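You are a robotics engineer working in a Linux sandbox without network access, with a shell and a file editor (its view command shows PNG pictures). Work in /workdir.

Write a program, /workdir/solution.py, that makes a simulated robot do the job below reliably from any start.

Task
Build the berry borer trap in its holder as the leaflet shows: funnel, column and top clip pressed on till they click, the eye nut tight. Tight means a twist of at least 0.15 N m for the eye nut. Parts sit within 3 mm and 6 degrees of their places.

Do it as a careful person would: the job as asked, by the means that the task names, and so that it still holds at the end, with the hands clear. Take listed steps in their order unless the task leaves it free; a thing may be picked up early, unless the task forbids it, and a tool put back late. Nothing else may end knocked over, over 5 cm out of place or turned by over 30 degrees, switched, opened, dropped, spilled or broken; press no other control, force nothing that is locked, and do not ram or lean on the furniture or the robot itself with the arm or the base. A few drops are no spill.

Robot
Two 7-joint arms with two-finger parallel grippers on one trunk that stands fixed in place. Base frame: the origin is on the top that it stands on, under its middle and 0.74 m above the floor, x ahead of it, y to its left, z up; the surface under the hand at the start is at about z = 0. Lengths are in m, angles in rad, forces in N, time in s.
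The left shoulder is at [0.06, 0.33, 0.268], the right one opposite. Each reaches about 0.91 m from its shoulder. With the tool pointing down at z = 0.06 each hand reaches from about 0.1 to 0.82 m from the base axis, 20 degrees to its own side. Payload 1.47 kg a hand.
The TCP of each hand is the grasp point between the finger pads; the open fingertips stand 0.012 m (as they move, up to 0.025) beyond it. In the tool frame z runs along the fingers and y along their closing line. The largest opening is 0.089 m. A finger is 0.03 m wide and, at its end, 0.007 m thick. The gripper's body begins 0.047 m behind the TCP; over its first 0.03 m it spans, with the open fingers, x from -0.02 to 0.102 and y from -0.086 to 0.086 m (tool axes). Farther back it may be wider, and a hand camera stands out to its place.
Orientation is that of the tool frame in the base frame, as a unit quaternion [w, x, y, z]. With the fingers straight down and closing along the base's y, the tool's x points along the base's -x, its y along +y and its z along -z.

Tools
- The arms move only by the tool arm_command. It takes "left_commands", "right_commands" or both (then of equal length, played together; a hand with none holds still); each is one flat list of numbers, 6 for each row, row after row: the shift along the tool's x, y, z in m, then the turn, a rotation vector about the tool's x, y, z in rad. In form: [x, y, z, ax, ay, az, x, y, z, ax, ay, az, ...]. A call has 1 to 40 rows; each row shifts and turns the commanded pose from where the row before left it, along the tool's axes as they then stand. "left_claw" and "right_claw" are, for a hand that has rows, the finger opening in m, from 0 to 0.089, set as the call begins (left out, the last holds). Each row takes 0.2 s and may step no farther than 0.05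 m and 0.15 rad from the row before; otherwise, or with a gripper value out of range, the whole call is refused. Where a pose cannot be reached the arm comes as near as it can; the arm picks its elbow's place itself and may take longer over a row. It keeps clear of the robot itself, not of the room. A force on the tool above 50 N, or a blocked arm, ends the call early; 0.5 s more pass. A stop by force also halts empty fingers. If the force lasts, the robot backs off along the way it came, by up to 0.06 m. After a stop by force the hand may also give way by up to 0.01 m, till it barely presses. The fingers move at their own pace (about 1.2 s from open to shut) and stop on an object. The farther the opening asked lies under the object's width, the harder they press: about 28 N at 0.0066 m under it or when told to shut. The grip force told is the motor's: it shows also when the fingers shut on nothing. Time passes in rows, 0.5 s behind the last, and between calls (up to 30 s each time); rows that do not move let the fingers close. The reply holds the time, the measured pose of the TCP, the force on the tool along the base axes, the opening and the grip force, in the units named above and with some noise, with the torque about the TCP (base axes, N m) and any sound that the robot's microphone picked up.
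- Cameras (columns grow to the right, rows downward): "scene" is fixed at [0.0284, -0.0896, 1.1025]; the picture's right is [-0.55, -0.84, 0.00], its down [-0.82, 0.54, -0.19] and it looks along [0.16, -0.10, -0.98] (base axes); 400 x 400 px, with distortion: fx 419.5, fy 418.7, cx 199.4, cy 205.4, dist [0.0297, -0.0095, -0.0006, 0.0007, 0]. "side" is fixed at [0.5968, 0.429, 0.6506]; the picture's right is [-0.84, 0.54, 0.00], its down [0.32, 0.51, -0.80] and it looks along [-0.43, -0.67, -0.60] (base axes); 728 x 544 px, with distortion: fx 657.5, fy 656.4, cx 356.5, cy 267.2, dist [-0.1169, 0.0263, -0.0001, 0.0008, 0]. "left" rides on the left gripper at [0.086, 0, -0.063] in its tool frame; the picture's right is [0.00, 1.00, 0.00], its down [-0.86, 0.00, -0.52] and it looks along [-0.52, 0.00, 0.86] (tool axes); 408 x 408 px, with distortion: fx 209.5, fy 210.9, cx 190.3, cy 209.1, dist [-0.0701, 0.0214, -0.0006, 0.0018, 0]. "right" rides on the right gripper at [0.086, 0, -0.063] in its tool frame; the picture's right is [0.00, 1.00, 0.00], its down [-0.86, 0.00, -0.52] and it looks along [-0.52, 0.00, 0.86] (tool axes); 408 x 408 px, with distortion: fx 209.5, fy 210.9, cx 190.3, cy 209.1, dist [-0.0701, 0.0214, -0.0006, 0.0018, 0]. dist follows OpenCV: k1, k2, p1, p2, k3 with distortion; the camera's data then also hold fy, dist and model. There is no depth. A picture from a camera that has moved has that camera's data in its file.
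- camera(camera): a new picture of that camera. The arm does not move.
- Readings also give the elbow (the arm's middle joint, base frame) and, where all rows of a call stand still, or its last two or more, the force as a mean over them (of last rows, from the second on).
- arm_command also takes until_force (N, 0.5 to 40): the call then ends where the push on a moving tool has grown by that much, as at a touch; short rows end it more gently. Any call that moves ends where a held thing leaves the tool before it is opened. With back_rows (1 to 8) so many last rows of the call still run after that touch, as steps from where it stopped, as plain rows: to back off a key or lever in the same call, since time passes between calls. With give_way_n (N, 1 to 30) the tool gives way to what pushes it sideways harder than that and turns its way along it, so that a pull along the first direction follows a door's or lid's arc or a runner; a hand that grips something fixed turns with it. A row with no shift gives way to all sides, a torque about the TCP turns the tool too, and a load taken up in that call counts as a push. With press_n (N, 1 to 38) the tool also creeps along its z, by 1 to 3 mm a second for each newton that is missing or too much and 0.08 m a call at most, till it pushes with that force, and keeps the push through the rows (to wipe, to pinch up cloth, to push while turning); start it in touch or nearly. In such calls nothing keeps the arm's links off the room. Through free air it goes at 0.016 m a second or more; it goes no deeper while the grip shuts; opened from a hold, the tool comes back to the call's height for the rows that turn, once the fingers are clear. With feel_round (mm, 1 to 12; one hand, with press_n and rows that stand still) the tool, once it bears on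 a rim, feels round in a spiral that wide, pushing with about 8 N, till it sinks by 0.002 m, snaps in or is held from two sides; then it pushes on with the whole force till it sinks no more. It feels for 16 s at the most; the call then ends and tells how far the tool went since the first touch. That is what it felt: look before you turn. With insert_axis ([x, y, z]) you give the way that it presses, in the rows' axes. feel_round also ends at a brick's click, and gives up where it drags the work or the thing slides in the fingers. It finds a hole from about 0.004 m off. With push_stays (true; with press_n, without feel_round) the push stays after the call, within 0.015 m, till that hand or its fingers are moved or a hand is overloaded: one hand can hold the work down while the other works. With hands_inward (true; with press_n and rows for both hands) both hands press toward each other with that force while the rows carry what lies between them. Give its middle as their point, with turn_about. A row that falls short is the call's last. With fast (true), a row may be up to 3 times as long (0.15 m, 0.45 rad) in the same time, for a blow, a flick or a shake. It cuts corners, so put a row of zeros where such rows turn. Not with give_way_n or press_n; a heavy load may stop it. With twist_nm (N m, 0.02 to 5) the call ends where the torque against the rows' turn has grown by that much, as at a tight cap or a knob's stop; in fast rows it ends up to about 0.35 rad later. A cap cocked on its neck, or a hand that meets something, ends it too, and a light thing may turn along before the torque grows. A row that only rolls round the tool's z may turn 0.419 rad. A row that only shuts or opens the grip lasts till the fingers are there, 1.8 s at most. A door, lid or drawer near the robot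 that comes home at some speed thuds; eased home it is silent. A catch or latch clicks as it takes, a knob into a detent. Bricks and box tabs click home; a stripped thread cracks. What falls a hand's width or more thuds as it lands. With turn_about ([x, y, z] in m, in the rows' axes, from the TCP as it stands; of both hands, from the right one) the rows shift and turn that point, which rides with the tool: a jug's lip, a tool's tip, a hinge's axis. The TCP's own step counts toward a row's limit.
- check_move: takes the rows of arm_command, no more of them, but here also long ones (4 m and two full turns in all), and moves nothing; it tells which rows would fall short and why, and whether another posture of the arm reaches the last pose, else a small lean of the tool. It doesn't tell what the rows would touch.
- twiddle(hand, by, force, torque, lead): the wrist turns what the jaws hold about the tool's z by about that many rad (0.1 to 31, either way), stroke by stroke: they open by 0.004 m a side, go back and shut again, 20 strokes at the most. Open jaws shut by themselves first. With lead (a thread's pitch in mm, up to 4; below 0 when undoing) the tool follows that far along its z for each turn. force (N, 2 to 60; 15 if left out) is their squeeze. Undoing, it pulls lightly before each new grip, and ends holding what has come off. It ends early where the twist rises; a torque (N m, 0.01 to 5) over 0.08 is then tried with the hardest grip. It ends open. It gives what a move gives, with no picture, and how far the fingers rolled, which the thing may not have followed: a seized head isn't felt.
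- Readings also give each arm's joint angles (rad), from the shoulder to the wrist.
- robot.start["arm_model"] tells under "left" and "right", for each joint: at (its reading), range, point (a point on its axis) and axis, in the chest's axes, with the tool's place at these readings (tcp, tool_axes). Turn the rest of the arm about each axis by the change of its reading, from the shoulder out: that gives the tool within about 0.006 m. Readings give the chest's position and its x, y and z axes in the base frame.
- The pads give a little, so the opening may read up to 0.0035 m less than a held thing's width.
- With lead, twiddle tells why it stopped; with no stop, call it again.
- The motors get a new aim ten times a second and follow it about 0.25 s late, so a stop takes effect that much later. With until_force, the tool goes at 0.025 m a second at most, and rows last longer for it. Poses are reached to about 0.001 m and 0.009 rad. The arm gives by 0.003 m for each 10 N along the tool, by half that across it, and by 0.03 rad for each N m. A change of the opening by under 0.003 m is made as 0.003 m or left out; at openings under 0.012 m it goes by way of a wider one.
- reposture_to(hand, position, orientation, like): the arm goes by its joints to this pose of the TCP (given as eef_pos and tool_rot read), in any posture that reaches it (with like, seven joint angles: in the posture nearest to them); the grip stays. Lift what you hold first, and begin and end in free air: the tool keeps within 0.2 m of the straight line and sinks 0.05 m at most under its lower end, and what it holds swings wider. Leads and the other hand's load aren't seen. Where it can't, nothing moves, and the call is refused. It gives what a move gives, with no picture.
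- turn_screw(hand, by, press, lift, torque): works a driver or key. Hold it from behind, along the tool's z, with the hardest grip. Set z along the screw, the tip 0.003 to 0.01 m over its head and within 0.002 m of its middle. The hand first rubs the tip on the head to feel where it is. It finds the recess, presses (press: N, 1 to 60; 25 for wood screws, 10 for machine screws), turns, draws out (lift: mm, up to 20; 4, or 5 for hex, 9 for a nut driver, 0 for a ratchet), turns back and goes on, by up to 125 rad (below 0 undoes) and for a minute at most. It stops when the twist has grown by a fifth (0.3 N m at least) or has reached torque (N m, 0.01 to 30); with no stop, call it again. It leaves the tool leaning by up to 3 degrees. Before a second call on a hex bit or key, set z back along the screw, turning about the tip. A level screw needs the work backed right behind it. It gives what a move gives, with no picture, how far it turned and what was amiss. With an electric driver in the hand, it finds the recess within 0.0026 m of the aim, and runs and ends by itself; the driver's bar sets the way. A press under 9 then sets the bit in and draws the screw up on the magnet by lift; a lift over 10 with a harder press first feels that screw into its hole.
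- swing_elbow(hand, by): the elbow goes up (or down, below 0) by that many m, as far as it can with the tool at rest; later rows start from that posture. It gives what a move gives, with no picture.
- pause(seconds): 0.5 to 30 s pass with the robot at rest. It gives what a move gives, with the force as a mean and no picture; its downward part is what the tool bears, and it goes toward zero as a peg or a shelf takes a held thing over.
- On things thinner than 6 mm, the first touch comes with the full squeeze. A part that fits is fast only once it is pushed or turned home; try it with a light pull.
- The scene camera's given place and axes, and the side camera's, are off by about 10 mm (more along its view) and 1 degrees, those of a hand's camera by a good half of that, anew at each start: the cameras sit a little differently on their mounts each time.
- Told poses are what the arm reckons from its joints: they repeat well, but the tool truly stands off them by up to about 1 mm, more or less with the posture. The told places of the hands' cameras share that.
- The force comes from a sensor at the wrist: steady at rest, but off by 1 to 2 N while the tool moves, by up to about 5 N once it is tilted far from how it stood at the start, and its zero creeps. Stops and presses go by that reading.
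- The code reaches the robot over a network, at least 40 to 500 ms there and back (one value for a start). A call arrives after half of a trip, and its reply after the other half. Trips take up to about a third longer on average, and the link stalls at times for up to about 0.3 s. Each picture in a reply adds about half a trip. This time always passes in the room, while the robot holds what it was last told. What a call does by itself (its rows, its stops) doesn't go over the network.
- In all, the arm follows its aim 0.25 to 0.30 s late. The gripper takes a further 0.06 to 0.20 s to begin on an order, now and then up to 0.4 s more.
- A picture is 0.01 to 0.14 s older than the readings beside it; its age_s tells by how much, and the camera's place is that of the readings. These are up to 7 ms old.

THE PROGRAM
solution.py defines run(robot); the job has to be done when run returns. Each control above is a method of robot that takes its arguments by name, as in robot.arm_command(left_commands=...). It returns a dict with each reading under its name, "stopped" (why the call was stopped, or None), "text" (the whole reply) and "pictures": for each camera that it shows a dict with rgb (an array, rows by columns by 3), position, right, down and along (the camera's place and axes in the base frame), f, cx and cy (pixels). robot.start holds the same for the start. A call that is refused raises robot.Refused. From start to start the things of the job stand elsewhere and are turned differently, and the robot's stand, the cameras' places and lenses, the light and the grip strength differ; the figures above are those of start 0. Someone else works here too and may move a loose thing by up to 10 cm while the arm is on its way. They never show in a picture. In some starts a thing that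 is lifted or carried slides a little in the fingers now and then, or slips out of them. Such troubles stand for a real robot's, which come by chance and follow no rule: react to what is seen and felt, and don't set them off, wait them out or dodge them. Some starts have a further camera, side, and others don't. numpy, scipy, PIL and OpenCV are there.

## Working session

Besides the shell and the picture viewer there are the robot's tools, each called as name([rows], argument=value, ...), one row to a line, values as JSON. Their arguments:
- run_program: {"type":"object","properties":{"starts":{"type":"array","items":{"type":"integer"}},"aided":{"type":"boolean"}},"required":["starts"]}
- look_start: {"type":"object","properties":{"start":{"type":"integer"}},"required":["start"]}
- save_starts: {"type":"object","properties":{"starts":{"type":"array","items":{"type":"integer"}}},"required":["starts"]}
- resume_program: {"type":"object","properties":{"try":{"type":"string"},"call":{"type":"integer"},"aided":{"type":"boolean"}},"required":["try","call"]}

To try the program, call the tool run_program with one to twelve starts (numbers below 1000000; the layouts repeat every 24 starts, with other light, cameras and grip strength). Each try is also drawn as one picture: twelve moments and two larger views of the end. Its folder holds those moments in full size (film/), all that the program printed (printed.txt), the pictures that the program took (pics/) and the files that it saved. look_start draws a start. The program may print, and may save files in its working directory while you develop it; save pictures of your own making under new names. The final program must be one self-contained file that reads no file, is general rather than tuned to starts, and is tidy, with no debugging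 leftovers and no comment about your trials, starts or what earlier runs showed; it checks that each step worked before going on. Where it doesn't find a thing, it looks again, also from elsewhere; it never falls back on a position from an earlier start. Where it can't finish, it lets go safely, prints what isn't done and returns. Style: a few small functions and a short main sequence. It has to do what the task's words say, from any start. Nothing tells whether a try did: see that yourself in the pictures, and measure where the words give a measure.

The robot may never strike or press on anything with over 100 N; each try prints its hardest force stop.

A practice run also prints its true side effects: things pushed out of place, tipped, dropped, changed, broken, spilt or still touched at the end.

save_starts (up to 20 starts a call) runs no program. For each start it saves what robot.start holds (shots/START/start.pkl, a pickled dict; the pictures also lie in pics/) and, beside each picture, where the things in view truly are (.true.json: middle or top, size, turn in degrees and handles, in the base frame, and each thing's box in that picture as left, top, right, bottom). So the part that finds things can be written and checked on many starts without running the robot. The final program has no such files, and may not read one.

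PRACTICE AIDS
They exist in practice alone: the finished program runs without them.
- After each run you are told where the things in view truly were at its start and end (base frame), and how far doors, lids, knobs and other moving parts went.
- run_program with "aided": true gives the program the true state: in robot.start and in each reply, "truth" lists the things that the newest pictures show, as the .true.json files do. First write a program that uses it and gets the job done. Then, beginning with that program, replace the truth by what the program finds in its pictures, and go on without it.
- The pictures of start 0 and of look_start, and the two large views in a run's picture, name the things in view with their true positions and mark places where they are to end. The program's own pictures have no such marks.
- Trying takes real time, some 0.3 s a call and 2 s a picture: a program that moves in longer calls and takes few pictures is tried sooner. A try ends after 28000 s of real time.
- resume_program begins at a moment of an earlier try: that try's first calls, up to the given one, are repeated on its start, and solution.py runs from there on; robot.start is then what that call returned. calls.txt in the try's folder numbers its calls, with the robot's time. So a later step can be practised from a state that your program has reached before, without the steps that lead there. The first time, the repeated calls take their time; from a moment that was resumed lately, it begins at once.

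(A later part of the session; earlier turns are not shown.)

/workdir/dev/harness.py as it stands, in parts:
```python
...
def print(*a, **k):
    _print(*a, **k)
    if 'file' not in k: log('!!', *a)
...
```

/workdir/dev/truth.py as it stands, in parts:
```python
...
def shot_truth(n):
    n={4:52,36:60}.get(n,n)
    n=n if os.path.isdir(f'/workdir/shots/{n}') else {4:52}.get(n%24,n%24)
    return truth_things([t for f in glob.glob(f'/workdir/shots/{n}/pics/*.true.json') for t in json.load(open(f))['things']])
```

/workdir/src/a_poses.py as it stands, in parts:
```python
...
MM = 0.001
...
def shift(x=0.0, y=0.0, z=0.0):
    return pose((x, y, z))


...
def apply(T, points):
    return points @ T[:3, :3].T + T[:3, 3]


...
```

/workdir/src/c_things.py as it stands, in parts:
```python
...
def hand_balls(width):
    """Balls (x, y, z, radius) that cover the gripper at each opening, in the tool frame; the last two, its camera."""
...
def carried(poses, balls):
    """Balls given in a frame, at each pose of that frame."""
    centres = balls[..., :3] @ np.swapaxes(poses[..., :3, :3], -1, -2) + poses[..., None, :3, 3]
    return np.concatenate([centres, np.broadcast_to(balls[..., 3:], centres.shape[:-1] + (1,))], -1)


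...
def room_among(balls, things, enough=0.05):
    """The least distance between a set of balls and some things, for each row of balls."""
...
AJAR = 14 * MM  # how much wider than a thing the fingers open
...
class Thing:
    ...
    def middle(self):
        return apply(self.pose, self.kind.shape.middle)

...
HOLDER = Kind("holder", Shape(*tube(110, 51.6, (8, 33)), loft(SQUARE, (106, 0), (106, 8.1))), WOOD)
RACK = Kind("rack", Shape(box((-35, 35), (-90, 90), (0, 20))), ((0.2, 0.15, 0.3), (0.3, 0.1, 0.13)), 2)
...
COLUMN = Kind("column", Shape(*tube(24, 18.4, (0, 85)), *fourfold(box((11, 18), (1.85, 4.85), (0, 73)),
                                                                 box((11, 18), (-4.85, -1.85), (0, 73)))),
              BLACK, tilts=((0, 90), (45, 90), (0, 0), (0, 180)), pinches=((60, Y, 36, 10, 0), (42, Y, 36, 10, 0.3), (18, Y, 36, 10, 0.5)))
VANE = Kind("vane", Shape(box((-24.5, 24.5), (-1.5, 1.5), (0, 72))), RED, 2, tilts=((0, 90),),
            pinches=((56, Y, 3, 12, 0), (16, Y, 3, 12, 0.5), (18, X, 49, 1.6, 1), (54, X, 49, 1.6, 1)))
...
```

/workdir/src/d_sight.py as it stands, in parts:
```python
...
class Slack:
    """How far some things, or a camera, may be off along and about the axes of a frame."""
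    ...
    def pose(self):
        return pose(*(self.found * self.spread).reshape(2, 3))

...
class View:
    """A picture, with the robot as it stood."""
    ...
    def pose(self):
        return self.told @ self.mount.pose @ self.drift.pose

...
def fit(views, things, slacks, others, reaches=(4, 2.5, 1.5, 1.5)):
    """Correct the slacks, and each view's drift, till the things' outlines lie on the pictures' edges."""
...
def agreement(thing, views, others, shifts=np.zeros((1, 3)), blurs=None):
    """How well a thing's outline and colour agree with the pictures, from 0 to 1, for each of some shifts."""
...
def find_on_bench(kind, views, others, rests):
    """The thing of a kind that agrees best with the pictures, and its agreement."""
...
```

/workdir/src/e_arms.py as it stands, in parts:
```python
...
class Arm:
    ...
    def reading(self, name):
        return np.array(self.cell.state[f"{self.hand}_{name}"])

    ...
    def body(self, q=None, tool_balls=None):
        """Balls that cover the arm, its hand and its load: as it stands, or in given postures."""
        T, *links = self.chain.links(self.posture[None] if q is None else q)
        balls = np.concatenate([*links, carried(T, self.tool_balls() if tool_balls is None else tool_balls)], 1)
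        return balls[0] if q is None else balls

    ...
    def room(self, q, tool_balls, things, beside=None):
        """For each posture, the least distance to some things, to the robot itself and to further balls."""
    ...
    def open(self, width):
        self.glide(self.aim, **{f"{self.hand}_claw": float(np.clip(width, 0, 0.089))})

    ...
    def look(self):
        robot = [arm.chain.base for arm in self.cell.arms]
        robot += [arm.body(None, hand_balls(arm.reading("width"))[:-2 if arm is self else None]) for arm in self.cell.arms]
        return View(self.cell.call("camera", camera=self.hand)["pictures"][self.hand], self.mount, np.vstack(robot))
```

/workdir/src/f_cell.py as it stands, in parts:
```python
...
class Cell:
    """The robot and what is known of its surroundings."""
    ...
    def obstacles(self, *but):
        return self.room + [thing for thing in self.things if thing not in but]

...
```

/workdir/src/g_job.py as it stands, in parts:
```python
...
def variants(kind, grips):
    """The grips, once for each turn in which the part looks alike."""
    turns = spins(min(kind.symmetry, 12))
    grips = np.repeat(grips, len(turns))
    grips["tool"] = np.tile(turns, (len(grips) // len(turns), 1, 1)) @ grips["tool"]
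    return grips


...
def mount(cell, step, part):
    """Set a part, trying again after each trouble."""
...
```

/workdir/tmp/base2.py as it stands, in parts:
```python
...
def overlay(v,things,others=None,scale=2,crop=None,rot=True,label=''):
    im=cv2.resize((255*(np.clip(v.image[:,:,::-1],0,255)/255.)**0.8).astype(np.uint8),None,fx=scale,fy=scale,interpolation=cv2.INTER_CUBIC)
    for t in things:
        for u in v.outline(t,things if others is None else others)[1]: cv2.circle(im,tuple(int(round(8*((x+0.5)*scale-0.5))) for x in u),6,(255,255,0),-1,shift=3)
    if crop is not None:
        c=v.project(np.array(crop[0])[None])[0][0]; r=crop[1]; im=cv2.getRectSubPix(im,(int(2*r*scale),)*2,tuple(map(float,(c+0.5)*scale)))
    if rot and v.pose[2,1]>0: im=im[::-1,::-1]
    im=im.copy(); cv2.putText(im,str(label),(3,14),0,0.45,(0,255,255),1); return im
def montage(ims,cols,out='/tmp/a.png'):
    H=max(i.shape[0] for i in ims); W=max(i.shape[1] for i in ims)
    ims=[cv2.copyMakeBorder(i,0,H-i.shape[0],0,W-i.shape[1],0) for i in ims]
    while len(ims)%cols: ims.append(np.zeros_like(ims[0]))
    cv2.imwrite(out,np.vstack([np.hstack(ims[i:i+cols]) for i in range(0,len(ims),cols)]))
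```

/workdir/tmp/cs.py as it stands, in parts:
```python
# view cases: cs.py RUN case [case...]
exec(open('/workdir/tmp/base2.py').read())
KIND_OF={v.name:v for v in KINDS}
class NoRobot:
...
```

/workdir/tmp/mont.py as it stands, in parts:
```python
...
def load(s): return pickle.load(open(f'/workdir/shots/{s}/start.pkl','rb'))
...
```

```bash
cd /workdir; awk '/STEP 3/{f=1} f' runs/020_start1/trace.txt | cut -c1-250 | head -70; awk '/STEP 1 /{f=1} /STEP 2/{f=0} f' runs/020_start3/trace.txt | cut -c1-250 | head -50
```

```text
== STEP 3 column after call 127 clock 242 cpu 38
128 arm_co R pick>open {'right_claw': 0.05} t254 p[187.0, -601.7, 350.2] w49.9 F[0.2, -0.1, 0.1] 
129 repost L pick>travel>retire>go  t258 p[425.1, 549.9, 349.6] w0.0 F[-0.1, 0.3, 0.3] 
130 repost L pick>travel>retire>go  t261 p[187.2, 602.4, 350.4] w0.0 F[-0.1, 0.2, 0.3] 
131 repost R pick>travel  t265 p[448.3, -120.1, 99.4] w49.9 F[-0.2, -0.4, 0.5] 
132 camera R pick>look  
   CASE 14 again column: True ratings [0.4] moved [-0.5, -0.3, -0.0] turned [0.0, 0.1, -0.0] cpu 0.6
133 arm_co R pick>grasp>move {'rows': '1:[-0.5, 0.5, 14.3][0.0, 0.0, -0.1]'} t266 p[444.3, -118.1, 85.3] w49.9 F[-0.1, -0.1, 0.2] 
134 arm_co R pick>grasp>touch {'until_force': 6, 'rows': '12:[-0.1, -0.2, 56.0][0.0, -0.0, -0.1]'} t269 p[432.0, -109.8, 30.8] w49.9 F[0.0, -0.3, 0.2] 
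135 arm_co R pick>grasp>open {'right_claw': 0.0} t272 p[431.6, -109.1, 30.9] w36.0 F[-0.1, -0.1, 0.6] 
136 arm_co R pick {'rows': '4:[-20.8, 0.1, -77.3][0.0, 0.0, 0.0]'} t273 p[431.9, -108.9, 111.3] w36.0 F[-0.1, 0.1, 0.0] 
137 arm_co L present>hand_over>open {'left_claw': 0.05} t279 p[187.3, 602.4, 350.4] w49.9 F[-0.1, 0.1, 0.2] 
138 repost R present>hand_over>travel  t280 p[499.0, -16.6, 335.3] w36.0 F[0.0, 0.3, -0.4] 
139 repost R present>hand_over>travel  t283 p[450.1, 246.0, 285.0] w36.0 F[-0.6, 0.7, 0.8] 
140 repost L present>hand_over>travel  t285 p[399.6, 280.4, 349.0] w49.9 F[0.1, 0.7, 1.8] 
141 camera L present>hand_over>look  
142 camera R present>hand_over>look  
   CASE 15 load column: True ratings [0.34] moved [-0.3, -0.5, 0.3] turned [-0.1, -0.1, -0.5] cpu 0.5
143 arm_co L present>hand_over>grasp>move {'rows': '1:[-0.4, 1.1, 13.8][0.2, 0.0, 0.4]'} t287 p[407.0, 276.9, 338.8] w49.9 F[0.4, 0.4, 1.6] 
144 arm_co L present>hand_over>grasp>touch {'until_force': 6, 'rows': '12:[0.0, 0.1, 56.1][-0.1, -0.0, 0.0]'} t290 p[441.6, 263.0, 296.8] w49.9 F[-0.2, 0.5, 1.7] 
145 arm_co L present>hand_over>grasp>open {'left_claw': 0.0} t292 p[441.8, 263.1, 296.8] w36.0 F[-0.6, 0.3, 1.6] 
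146 arm_co R present>hand_over>release>open {'right_claw': 0.05} t293 p[450.3, 245.9, 285.2] w49.9 F[-0.4, 0.7, 0.8] 
147 arm_co R present>hand_over>release>move {'rows': '3:[0.0, 0.0, -50.0][0.0, 0.0, 0.0]'} t294 p[447.2, 196.1, 282.1] w49.9 F[-0.1, 1.3, 0.9] 
148 repost R present>go>retire>go  t298 p[568.0, -523.1, 391.9] w49.9 F[1.1, 1.3, -0.4] 
149 repost R present>go>retire>go  t301 p[187.0, -601.9, 349.8] w49.9 F[0.2, 0.2, -0.1] 
150 repost L present>go  t303 p[308.4, -36.3, 242.2] w36.0 F[0.1, 0.1, 0.5] 
151 arm_co R present>watch>open {'right_claw': 0.089} t304 p[187.0, -602.0, 349.8] w88.8 F[0.2, 0.4, -0.2] 
152 repost R present>watch>look_at>go  t313 p[399.7, -91.3, 176.7] w88.8 F[-2.2, -0.6, 1.5] 
153 camera R present>watch>look_at>look  
154 camera L present>look  
   CASE 16 load column: True ratings [0.35] moved [0.3, 0.3, -0.1] turned [0.2, -0.1, 0.3] cpu 0.6
155 arm_co L present>move {'rows': '2:[0.4, 0.4, 29.8][0.2, 0.1, 0.1]'} t315 p[307.9, -36.6, 212.7] w36.0 F[-0.1, 0.3, 0.7] 
156 camera R present>look  
157 repost R present>watch>look_at>go  t317 p[477.2, -60.2, 345.4] w88.8 F[-0.9, -0.7, 1.1] 
158 repost R present>watch>look_at>go  t322 p[363.6, -128.3, 176.1] w88.8 F[-0.7, 0.0, 1.3] 
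159 camera R present>watch>look_at>look  
160 camera L present>look  
   CASE 17 load column: True ratings [0.32] moved [0.2, 0.4, 0.7] turned [0.0, 0.1, -0.0] cpu 0.8
161 arm_co L lower {'rows': '2:[0.0, 0.3, 7.5][0.1, 0.2, -0.1]'} t324 p[308.5, -37.0, 206.3] w36.0 F[-0.1, 0.3, 0.5] 
162 arm_co L lower>touch {'until_force': 4, 'rows': '17:[-0.4, 0.7, 24.1][0.3, 0.1, 0.0]'} t328 p[308.1, -37.1, 186.0] w36.0 F[-0.2, 0.8, 1.4] stopped in row 17 (left hand): FORCE
163 arm_co L release>open {'left_claw': 0.05} t329 p[308.1, -37.1, 186.0] w49.9 F[-0.1, 0.3, 0.5] 
164 arm_co L release>move {'rows': '3:[0.0, 0.0, -50.0][0.0, 0.0, 0.0]'} t331 p[307.7, -36.1, 235.7] w49.9 F[-0.1, 0.0, 0.5] 
165 arm_co L press_home>open {'left_claw': 0.01} t332 p[307.8, -36.2, 235.8] w9.9 F[0.0, 0.1, 0.5] 
166 repost R press_home>go>retire>go  t336 p[187.1, -601.8, 350.3] w88.8 F[0.2, 0.4, 0.3] 
167 repost L press_home>go  t336 p[308.0, -37.2, 241.0] w9.9 F[0.1, 0.5, 0.5] 
168 arm_co L press_home>touch {'until_force': 4, 'rows': '18:[0.0, 0.1, 25.9][0.0, 0.0, -0.0]'} t341 p[308.2, -37.6, 221.1] w10.4 F[-0.2, 0.1, 1.2] stopped in row 18 (left hand): FORCE
169 arm_co L press_home {'press_n': 38, 'rows': '12:[0.0, 0.0, 0.0][0.0, 0.0, 0.0]'} t344 p[310.4, -40.3, 219.9] w10.9 F[-6.2, 7.5, 38.1] heard: snap
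170 arm_co L press_home>move {'rows': '3:[-0.7, 0.2, -50.2][0.1, 0.1, -0.1]'} t345 p[307.8, -36.2, 246.7] w9.9 F[0.0, 0.2, 0.4] 
171 arm_co L press_home>move {'rows': '1:[1.0, -0.2, -24.6][-0.1, -0.3, -0.1]'} t346 p[307.7, -36.9, 271.3] w9.9 F[-0.1, 0.3, 0.8] 
172 camera L look  
173 camera R look  
   CASE 18 seated column: False ratings [0.15] moved [0.2, 8.8, -16.4] turned [0.5, 0.2, -0.3] cpu 0.4
!! the column does not sit in its place
174 arm_co L pick>open {'left_claw': 0.05} t350 p[307.8, -37.0, 271.2] w49.9 F[0.0, 0.0, 0.3] 
175 repost L pick>travel  t351 p[308.7, -27.8, 239.8] w49.9 F[-0.2, 0.0, 0.5] 
176 camera L pick>look  
   CASE 19 again column: False ratings [0.14] moved [-3.7, 2.1, 0.0] turned [0.0, -0.1, -12.4] cpu 0.3
   FOUND column at [133.0, 426.0, 18.0] lean 90 best 0.45 of 5 new views 0
177 arm_co L pick>open {'left_claw': 0.05} t355 p[308.7, -27.7, 239.9] w49.9 F[0.0, 0.0, 0.5] 
178 repost L pick>travel  t358 p[373.8, 563.9, 247.0] w49.9 F[-0.1, 0.2, 0.6] 
179 repost L pick>travel  t359 p[116.9, 483.1, 91.0] w49.9 F[-0.6, 0.8, 1.1] 
180 camera L pick>look  
   CASE 20 again column: False ratings [0.04] moved [-1.9, -9.9, -0.0] turned [-0.0, -12.0, -0.0] cpu 0.5
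181 repost L pick>_dev_find>find>look_at>go  t363 p[182.4, 437.5, 229.1] w49.9 F[-0.5, 0.4, 0.1] 
182 camera L pick>_dev_find>find>look_at>look  
183 repost L pick>_dev_find>find>look_at>go  t371 p[182.2, 395.0, 228.9] w49.9 F[0.6, 0.3, 0.4] 
184 camera L pick>_dev_find>find>look_at>look  
185 repost L pick>_dev_find>find>look_at>go  t383 p[182.2, 395.1, 349.5] w49.9 F[-0.2, 0.4, 0.3] 
186 repost L pick>_dev_find>find>look_at>go  t385 p[76.2, 520.2, 203.4] w49.9 F[-0.4, 0.4, 2.0] 
187 camera L pick>_dev_find>find>look_at>look  
== STEP 1 lift strainer after call 58 clock 113 cpu 19
59 arm_co R pick>open {'right_claw': 0.027} t117 p[328.8, -179.2, 117.2] w26.6 F[-0.3, 0.9, 0.0] 
60 repost L pick>travel>retire>go  t119 p[242.8, -22.5, 98.2] w88.9 F[2.7, 0.0, -0.7] 
61 repost L pick>travel>retire>go  t121 p[491.1, 338.4, 372.1] w88.9 F[0.4, -0.3, -0.4] 
62 repost L pick>travel>retire>go  t124 p[187.2, 601.5, 349.9] w88.9 F[-0.2, -0.2, -0.3] 
63 repost R pick>travel  t126 p[459.2, 141.0, 156.8] w26.6 F[0.0, 0.8, 0.1] 
64 camera R pick>look  
   CASE 5 again lift strainer: True ratings [0.46] moved [-0.1, 0.0, 0.0] turned [0.0, 0.0, 0.1] cpu 0.1
65 arm_co R pick>grasp>move {'rows': '1:[0.1, 0.1, 13.9][0.0, 0.0, 0.1]'} t127 p[460.4, 140.2, 143.4] w26.6 F[0.2, 1.2, 0.2] 
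66 arm_co R pick>grasp>touch {'until_force': 6, 'rows': '12:[-0.2, -0.1, 56.1][-0.0, 0.0, -0.1]'} t130 p[460.1, 140.3, 86.3] w26.6 F[-0.1, 1.1, 0.3] 
67 arm_co R pick>grasp>open {'right_claw': 0.0} t132 p[459.9, 140.2, 86.3] w0.0 F[0.0, 1.1, 0.2] 
68 arm_co R pick>grasp>open {'right_claw': 0.027} t133 p[459.9, 140.2, 86.3] w26.6 F[-0.1, 1.0, 0.3] 
69 arm_co R pick>grasp {'rows': '3:[-0.2, -0.2, -70.4][0.0, 0.1, 0.1]'} t135 p[459.5, 140.8, 157.3] w26.6 F[0.0, 1.2, 0.0] 
!! the right hand got no hold of the lift strainer
70 arm_co R pick>open {'right_claw': 0.027} t137 p[459.5, 140.6, 157.2] w26.6 F[0.0, 1.1, 0.0] 
71 repost R pick>travel  t139 p[459.6, 141.0, 156.9] w26.6 F[0.4, 0.7, -0.1] 
72 camera R pick>look  
   CASE 6 again lift strainer: False ratings [0.02] moved [11.2, 7.3, -0.0] turned [0.0, -0.0, 24.8] cpu 0.2
   FOUND lift strainer at [431.0, 225.0, 39.0] lean 0 best 0.47 of 1 new views 0
73 arm_co R pick>open {'right_claw': 0.027} t142 p[459.7, 140.9, 156.8] w26.6 F[0.3, 0.8, -0.1] 
74 repost R pick>travel  t143 p[431.1, 224.0, 156.9] w26.6 F[-0.2, 1.1, 0.2] 
75 camera R pick>look  
   CASE 7 again lift strainer: True ratings [0.46] moved [0.2, -0.3, -0.0] turned [0.0, -0.0, 0.2] cpu 0.1
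76 arm_co R pick>grasp>move {'rows': '1:[0.2, -0.2, 14.0][-0.0, 0.0, -0.2]'} t145 p[431.7, 224.8, 143.3] w26.6 F[0.3, 1.4, 0.4] 
77 arm_co R pick>grasp>touch {'until_force': 6, 'rows': '12:[0.2, 0.1, 56.1][-0.0, 0.1, -0.1]'} t149 p[431.6, 224.5, 87.5] w26.6 F[0.0, 1.1, 0.3] 
78 arm_co R pick>grasp>open {'right_claw': 0.0} t151 p[431.6, 224.8, 87.3] w13.0 F[0.0, 1.1, 1.4] 
79 arm_co R pick {'rows': '4:[-0.1, -0.1, -80.0][0.0, 0.0, 0.0]'} t152 p[431.5, 224.0, 166.9] w13.0 F[0.1, 1.1, -0.2] 
80 repost R present>go  t154 p[452.4, 110.6, 227.7] w0.0 F[3.4, -0.8, 3.5] heard: thud | stopped (right hand): the held thing left the tool; the commanded pose is now the measured one
!! the lift strainer is not where it was
81 repost R _dev_find>find>look_at>go  t157 p[398.6, 7.1, 204.2] w0.0 F[0.0, 1.1, 0.4] 
82 camera R _dev_find>find>look_at>look  
   FOUND lift strainer at [448.0, 266.0, 14.0] lean 102 best 0.36 of 7 new views 1
83 arm_co L pick>open {'left_claw': 0.056} t169 p[187.4, 601.5, 350.2] w56.2 F[-0.2, 0.1, 0.0] 
84 repost L pick>travel  t171 p[448.3, 227.3, 107.3] w56.2 F[-0.2, -0.2, -0.1] 
85 camera L pick>look  
   CASE 9 again lift strainer: True ratings [0.39] moved [-0.2, 1.2, -0.0] turned [-0.0, -0.7, 0.1] cpu 0.4
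86 arm_co L pick>grasp>move {'rows': '1:[-2.1, 1.6, 14.4][-0.1, -0.1, 0.7]'} t173 p[445.9, 231.2, 92.3] w56.2 F[-0.3, 0.0, 0.0] 
87 arm_co L pick>grasp>touch {'until_force': 6, 'rows': '12:[1.0, -1.1, 55.2][0.4, -0.1, 0.2]'} t176 p[447.5, 232.6, 37.9] w56.2 F[-0.2, -0.3, 0.3] 
88 arm_co L pick>grasp>open {'left_claw': 0.0} t178 p[447.3, 232.6, 37.5] w41.8 F[-0.2, -0.1, 0.3] 
89 arm_co L pick {'rows': '4:[-4.2, -0.1, -79.9][0.0, 0.0, 0.0]'} t180 p[446.4, 232.7, 117.6] w41.8 F[0.0, -0.1, -0.1] 
90 arm_co R present>hand_over>open {'right_claw': 0.027} t184 p[398.5, 7.2, 204.1] w26.6 F[0.0, 1.2, 0.3] 
91 repost L present>hand_over>travel  t186 p[519.4, 559.3, 233.7] w41.8 F[1.8, -0.3, -0.9] 
   REFUSED reposture_to left present>hand_over>travel it found no way there; nothing moved
   REFUSED reposture_to left present>hand_over>travel it found no way there; nothing moved
   REFUSED reposture_to left present>hand_over>travel it found no way there; nothing moved
   REFUSED reposture_to left present>hand_over>travel it found no way there; nothing moved
   REFUSED reposture_to left present>hand_over>travel it found no way there; nothing moved
92 repost L present>hand_over>travel  t189 p[551.3, 411.5, 719.7] w41.8 F[4.4, -0.1, -1.2] 
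   REFUSED reposture_to left present>hand_over>travel it found no way there; nothing moved
   REFUSED reposture_to left present>hand_over>travel it found no way there; nothing moved
```

```bash
cd /workdir; python3 tmp/cs.py 020_start1 14 15 17 18 19 20; awk '/^92 /{f=1} f' runs/020_start3/trace.txt | cut -c1-200 | grep -v REFUSED | head -40;  awk '/STEP 3/{f=1} f' runs/020_start3/trace.txt | cut -c1-200 | head
```

```text
92 repost L present>hand_over>travel  t189 p[551.3, 411.5, 719.7] w41.8 F[4.4, -0.1, -1.2] 
93 repost L present>hand_over>travel  t193 p[221.3, 217.6, 294.7] w41.8 F[0.8, 0.6, 0.7] 
94 repost L present>hand_over>travel  t194 p[230.5, 100.1, 174.7] w41.8 F[0.3, 0.6, 0.6] 
95 repost R present>hand_over>travel  t197 p[239.2, -36.1, 253.7] w26.6 F[0.3, 1.1, 0.1] 
96 camera R present>hand_over>look  
97 camera L present>hand_over>look  
   CASE 10 load lift strainer: True ratings [0.3] moved [0.8, -2.2, 0.3] turned [-0.0, 0.3, -0.1] cpu 0.3
98 arm_co R present>hand_over>grasp>move {'rows': '1:[1.4, 1.2, 12.2][0.1, -0.3, 0.1]'} t199 p[239.2, -27.1, 245.1] w26.6 F[0.0, 1.2, 0.3] 
99 arm_co R present>hand_over>grasp>touch {'until_force': 6, 'rows': '12:[0.2, -0.1, 56.0][0.0, 0.0, -0.0]'} t202 p[235.5, 19.1, 212.3] w26.6 F[0.2, 1.0, 0.0] 
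100 arm_co R present>hand_over>grasp>open {'right_claw': 0.0} t203 p[236.5, 19.3, 212.4] w13.0 F[0.3, 1.9, 0.5] 
101 arm_co L present>hand_over>release>open {'left_claw': 0.0558} t205 p[231.0, 100.3, 174.6] w55.4 F[0.3, 0.7, 0.8] 
102 arm_co L present>hand_over>release>move {'rows': '3:[0.0, 0.0, -50.0][0.0, 0.0, 0.0]'} t206 p[234.3, 139.0, 206.3] w55.4 F[0.3, 0.6, 0.6] 
103 repost L present>go>retire>go  t209 p[389.6, 679.5, 465.7] w55.4 F[3.3, -0.5, -1.8] 
104 repost L present>go>retire>go  t212 p[187.3, 601.5, 350.0] w55.4 F[-0.1, 0.0, -0.1] 
105 repost R present>go  t213 p[327.7, -14.5, 237.7] w13.0 F[0.2, 1.6, -0.1] 
106 repost R present>go  t215 p[296.7, 75.0, 357.7] w13.0 F[0.3, 1.0, -0.1] 
107 repost R present>go  t217 p[269.3, 86.6, 399.0] w13.0 F[0.3, 1.2, -0.3] 
108 repost R present>go  t220 p[319.0, -180.2, 197.4] w13.0 F[0.6, 1.0, 0.0] 
109 arm_co L present>watch>open {'left_claw': 0.089} t221 p[187.3, 601.6, 350.0] w88.9 F[0.0, -0.1, 0.1] 
110 repost L present>watch>look_at>go  t224 p[369.9, 9.6, 169.3] w88.9 F[-1.2, 0.7, 1.1] 
111 repost L present>watch>look_at>go  t225 p[382.9, -94.5, 119.2] w88.9 F[-1.2, 0.9, 0.9] 
112 camera L present>watch>look_at>look  
113 camera R present>look  
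   CASE 11 load lift strainer: True ratings [0.5] moved [0.7, 1.1, -1.1] turned [0.0, -0.2, 0.5] cpu 0.3
114 arm_co R present>move {'rows': '2:[0.4, -1.1, 29.4][-0.1, 0.0, -0.3]'} t227 p[320.8, -180.9, 168.8] w13.0 F[0.0, 1.0, 0.1] 
115 camera L present>look  
116 repost L present>watch>look_at>go  t230 p[480.6, -76.4, 257.1] w88.9 F[0.0, 0.4, 0.7] 
117 repost L present>watch>look_at>go  t234 p[316.2, -3.2, 219.3] w88.9 F[1.2, -0.1, 0.5] 
118 repost L present>watch>look_at>go  t236 p[293.4, -115.3, 168.9] w88.9 F[1.0, 0.1, 0.3] 
119 camera L present>watch>look_at>look  
120 camera R present>look  
   CASE 12 load lift strainer: True ratings [0.49] moved [-0.1, -0.1, -0.0] turned [0.1, -0.2, -0.3] cpu 0.5
121 arm_co R lower {'rows': '2:[0.1, 0.7, 7.7][0.3, -0.3, -0.2]'} t238 p[320.6, -181.0, 160.5] w13.0 F[0.1, 0.9, 0.0] 
122 arm_co R lower>touch {'until_force': 4, 'rows': '40:[0.2, 0.2, 59.9][-0.0, 0.1, 0.0]'} t247 p[320.5, -180.8, 100.8] w13.0 F[0.0, 1.4, -0.1] 
123 arm_co R lower>touch {'until_force': 4, 'rows': '3:[0.0, 0.1, 3.0][-0.0, 0.1, 0.0]'} t248 p[320.7, -180.7, 100.7] w13.0 F[0.0, 1.2, 0.0] stopped in row 3 (right hand): FORCE
124 arm_co R release>open {'right_claw': 0.027} t249 p[320.7, -180.8, 100.7] w26.6 F[0.0, 1.0, -0.3] 
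125 arm_co R release>move {'rows': '3:[0.0, 0.0, -50.0][0.0, 0.0, 0.0]'} t250 p[319.8, -180.6, 151.2] w26.6 F[0.1, 0.9, 0.1] 
126 camera R look  
127 camera L look  
   CASE 13 seated lift strainer: True ratings [0.28] moved [-0.1, 0.2, -1.0] turned [-0.2, 0.2, -0.1] cpu 0.2
== STEP 3 column after call 164 clock 313 cpu 49
!! no hand can get at the column
!! no hand can get at the column
!! no hand can get at the column
!! no hand can get at the column
!! no hand can get at the column
!! no hand can get at the column
!! Stopped: the column could not be set. Not done: column, vane, vane, vane, vane, lure vial, top clip, rain roof, eye nut.
165 repost L run>run>retire>go  t345 p[265.1, -88.5, 168.7] w88.9 F[2.1, 0.0, 0.2] 
166 repost L run>run>retire>go  t347 p[519.2, 545.7, 266.3] w88.9 F[2.6, -1.2, -0.9] 
```

View /tmp/a.png

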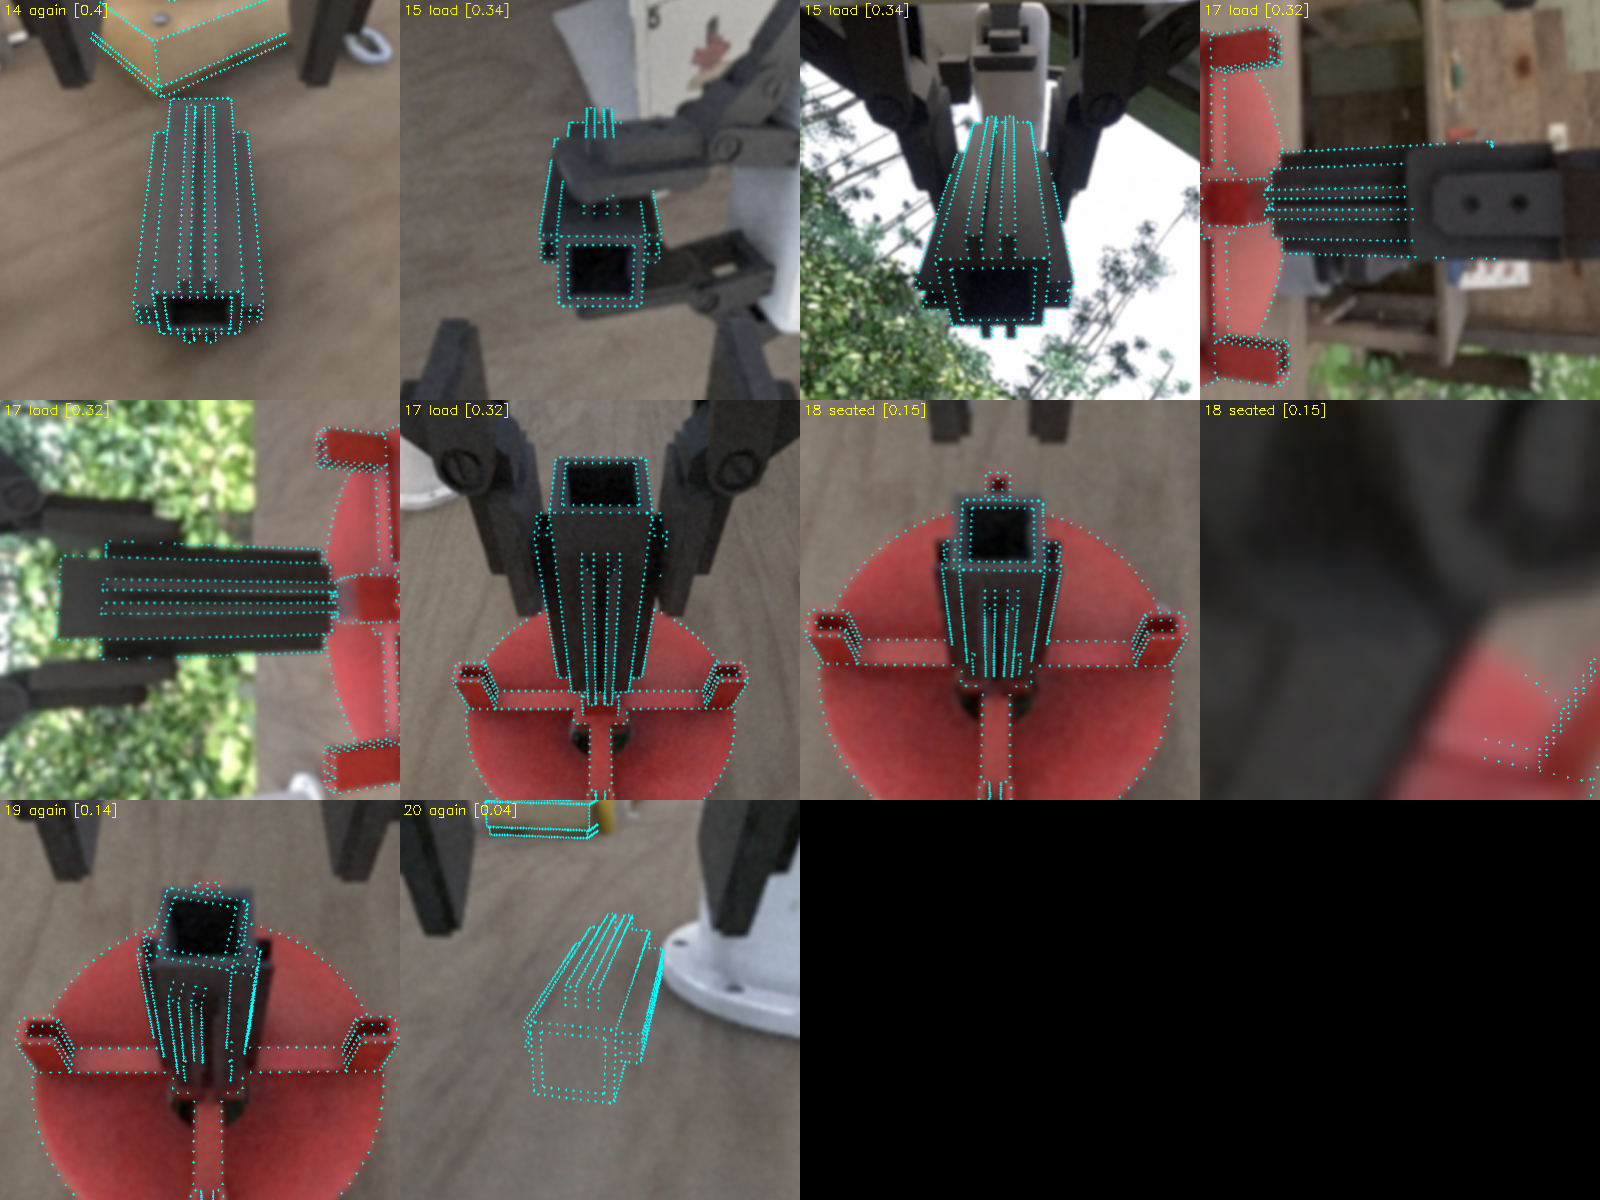

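```bash
cd /workdir; cat > tmp/sn.py <<'E'
exec(open('/workdir/tmp/cs.py').read().split("if __name__")[0])
def load_snap(run,i):
    s=pickle.load(open(glob.glob(f'/workdir/runs/{run}*/snap{i if isinstance(i,str) else "%02d"%i}.pkl')[0],'rb'))
    cell=Cell(NoRobot(s['state'])); every=[Thing(KIND_OF[n],T.copy()) for n,T in s['every']]
    cell.things,cell.room,cell.trap,parts=([every[i] for i in s[k]] for k in('things','room','trap','parts')); cell.slots=s['slots']
    for a,x in zip(cell.arms,s['arms']): a.mount.found,a.load,a.hold,a.aim,a.failures=x['mount'].copy(),None if x['load'] is None else every[x['load']],x['hold'],x['aim'],x['failures']
    return cell,parts
def topmap(cell,balls=(),out='/tmp/a.png',k=900):
    im=np.full((int(1.4*k),int(1.3*k),3),255,np.uint8); f=lambda p:np.stack([(p[...,0]+0.2)*k,(0.6-p[...,1])*k],-1).astype(np.int32)
    for t in cell.things+cell.room[1:2]:
        for so in t.kind.bulk.solids: cv2.polylines(im,[cv2.convexHull(f(apply(t.pose,so.reshape(-1,3))))],True,(0,0,0),1)
    for b in list(balls)+[a.chain.base[i] for a in cell.arms for i in(0,5)]: cv2.circle(im,tuple(map(int,f(b))),int(b[3]*k),(0,0,255),1)
    cv2.imwrite(out,im)
E
cat > tmp/t2.py <<'E'
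exec(open('/workdir/tmp/sn.py').read())
cell,parts=load_snap('020_start3',3)
for t in cell.things: print(t.name,t.middle)
part=[p for p in parts if p.kind is COLUMN][0]
grips=variants(COLUMN,COLUMN.grips); goals=part.pose@grips['tool']; hands=carried(goals,hand_balls(grips['width']+AJAR))
r=room_among(hands,cell.obstacles(part)); print(len(grips),(r>0).sum())
for t in cell.obstacles(part): print(t.name,(room_among(hands,[t])>0).sum())
topmap(cell,k=700)
E
export OMP_NUM_THREADS=1 OPENBLAS_NUM_THREADS=1; python3 tmp/t2.py
```

```text
camera mast [-0.161   0.      0.4725]
leaflet [ 0.5853 -0.2602  0.1343]
holder [ 0.3194 -0.1804  0.017 ]
vane [ 0.4331 -0.386   0.0399]
vane [ 0.3972 -0.3889  0.0399]
vane [ 0.3614 -0.3918  0.04  ]
vane [ 0.3255 -0.3947  0.0401]
rack [ 0.3613 -0.3918  0.01  ]
funnel [ 0.3196 -0.1796  0.0978]
rain roof [ 0.3589 -0.6075  0.0155]
catch jar [ 0.3199 -0.1797  0.0388]
column [ 0.2806 -0.3348  0.0178]
top clip [ 0.1902 -0.4444  0.0285]
lure vial [ 0.434  -0.1152  0.026 ]
eye nut [ 0.42   -0.048   0.0082]
lift strainer [ 0.3198 -0.1798  0.0507]
2752 0
bench 442
wall 2752
camera mast 2752
leaflet 2752
holder 2182
vane 2442
vane 2270
vane 2212
vane 2072
rack 760
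funnel 2428
rain roof 2752
catch jar 2322
top clip 2348
lure vial 2752
eye nut 2752
lift strainer 2370
```

View /tmp/a.png

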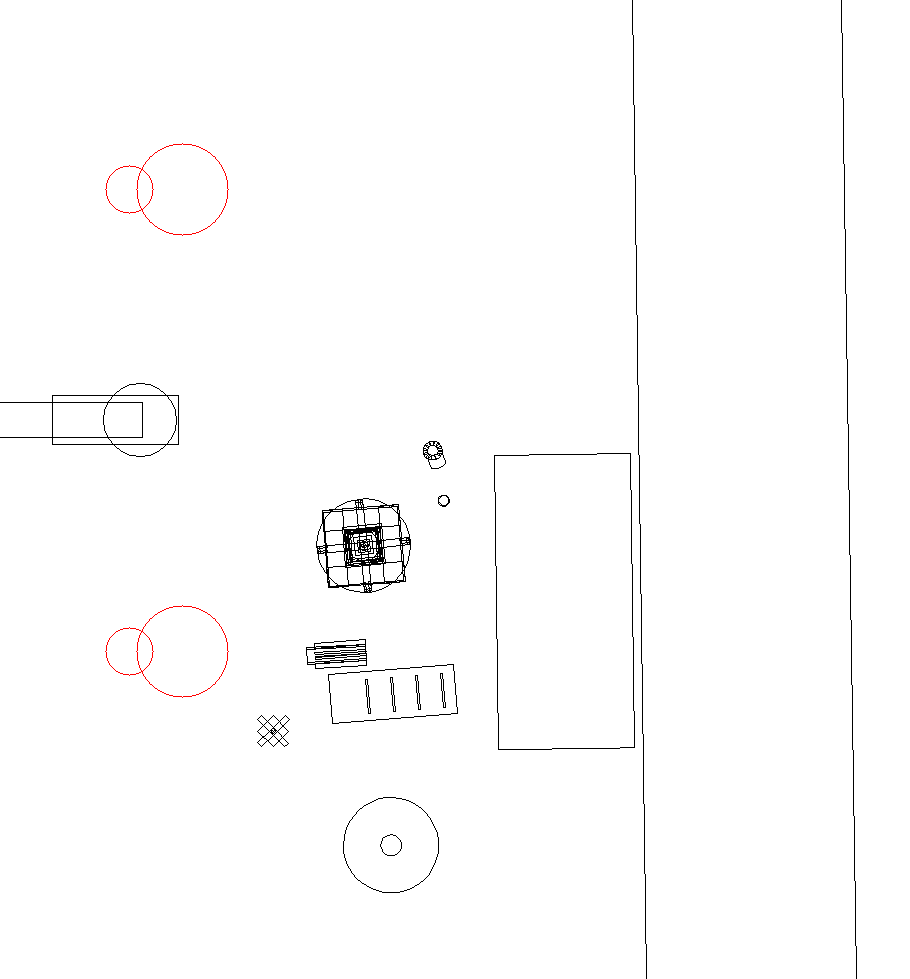

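```bash
cd /workdir; cat > tmp/hold.py <<'E'
exec(open('/workdir/tmp/base2.py').read())
class NoRobot:
    def __init__(s,st): s.start=st
out={}; ims=[]
for n in range(24):
    m={4:52}.get(n,n); st=pickle.load(open(f'/workdir/shots/{m}/start.pkl','rb')); cell=Cell(NoRobot(st)); th=shot_truth(m)
    balls=np.vstack([a.body() for a in cell.arms]+[a.chain.base for a in cell.arms])
    views=[]
    for name,p in st['pictures'].items():
        b=balls if name in('scene','side') else np.vstack([a.body(None,hand_balls(a.reading('width'))[:-2 if a.hand==name else None]) for a in cell.arms])
        views.append(View(p,Slack((8*MM,8*MM,15*MM),1),b))
    use=[t for t in th if t.kind not in (RACK,)]
    for v in views: fit([v],use,[v.mount],use,(12,10,7,4,2.5,1.5))
    r,h=find_on_bench(HOLDER,views,use,HOLDER.rests)
    v=[t for t in th if t.kind is VANE]; rack=[t for t in th if t.kind is RACK][0]
    racks=[Thing(RACK,rack.pose@shift(y=y)) for y in(0,0.036)]; sc=[agreement(k,views,use)[0] for k in racks]
    print(n,round(r,2),h.middle.round(3) if h else None,np.round(sc,2),flush=True)
    out[n]=(h.pose if h else None,racks[int(np.argmax(sc))].pose)
    ims.append(cv2.resize(overlay(views[list(st['pictures']).index('scene')],[h,racks[int(np.argmax(sc))]],use,scale=1,rot=False,label=n),(266,266)))
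pickle.dump(out,open('/workdir/dev/holders.pkl','wb')); montage(ims,6)
E
export OMP_NUM_THREADS=1 OPENBLAS_NUM_THREADS=1; python3 tmp/hold.py
```

```text
0 0.64 [ 0.28  -0.215  0.017] [0.45 0.16]
1 0.65 [ 0.307 -0.037  0.017] [0.56 0.26]
2 0.63 [ 0.286 -0.239  0.017] [0.47 0.21]
3 0.53 [ 0.319 -0.179  0.016] [0.38 0.19]
4 0.66 [ 0.333 -0.203  0.016] [0.53 0.24]
5 0.67 [ 0.298 -0.254  0.017] [0.56 0.24]
6 0.58 [ 0.26  -0.16   0.017] [0.51 0.22]
7 0.61 [ 0.302 -0.01   0.017] [0.53 0.23]
8 0.63 [ 0.274 -0.13   0.017] [0.57 0.28]
9 0.64 [ 0.28  -0.194  0.017] [0.55 0.27]
10 0.63 [ 0.249 -0.18   0.017] [0.6  0.28]
11 0.46 [ 0.329 -0.164  0.017] [0.5  0.21]
12 0.63 [ 0.316 -0.224  0.017] [0.54 0.25]
13 0.59 [ 0.264 -0.022  0.017] [0.51 0.26]
14 0.63 [ 0.269 -0.229  0.016] [0.49 0.25]
15 0.68 [ 0.268 -0.189  0.017] [0.5  0.22]
16 0.67 [ 0.291 -0.229  0.016] [0.57 0.28]
17 0.59 [ 0.267 -0.172  0.016] [0.42 0.14]
18 0.65 [ 0.275 -0.071  0.017] [0.61 0.32]
19 0.64 [ 0.335 -0.16   0.017] [0.56 0.28]
20 0.63 [ 0.291 -0.253  0.017] [0.55 0.27]
21 0.65 [ 0.496 -0.042  0.017] [0.49 0.2 ]
22 0.61 [ 0.262 -0.147  0.017] [0.53 0.23]
23 0.66 [ 0.276 -0.14   0.017] [0.55 0.28]
```

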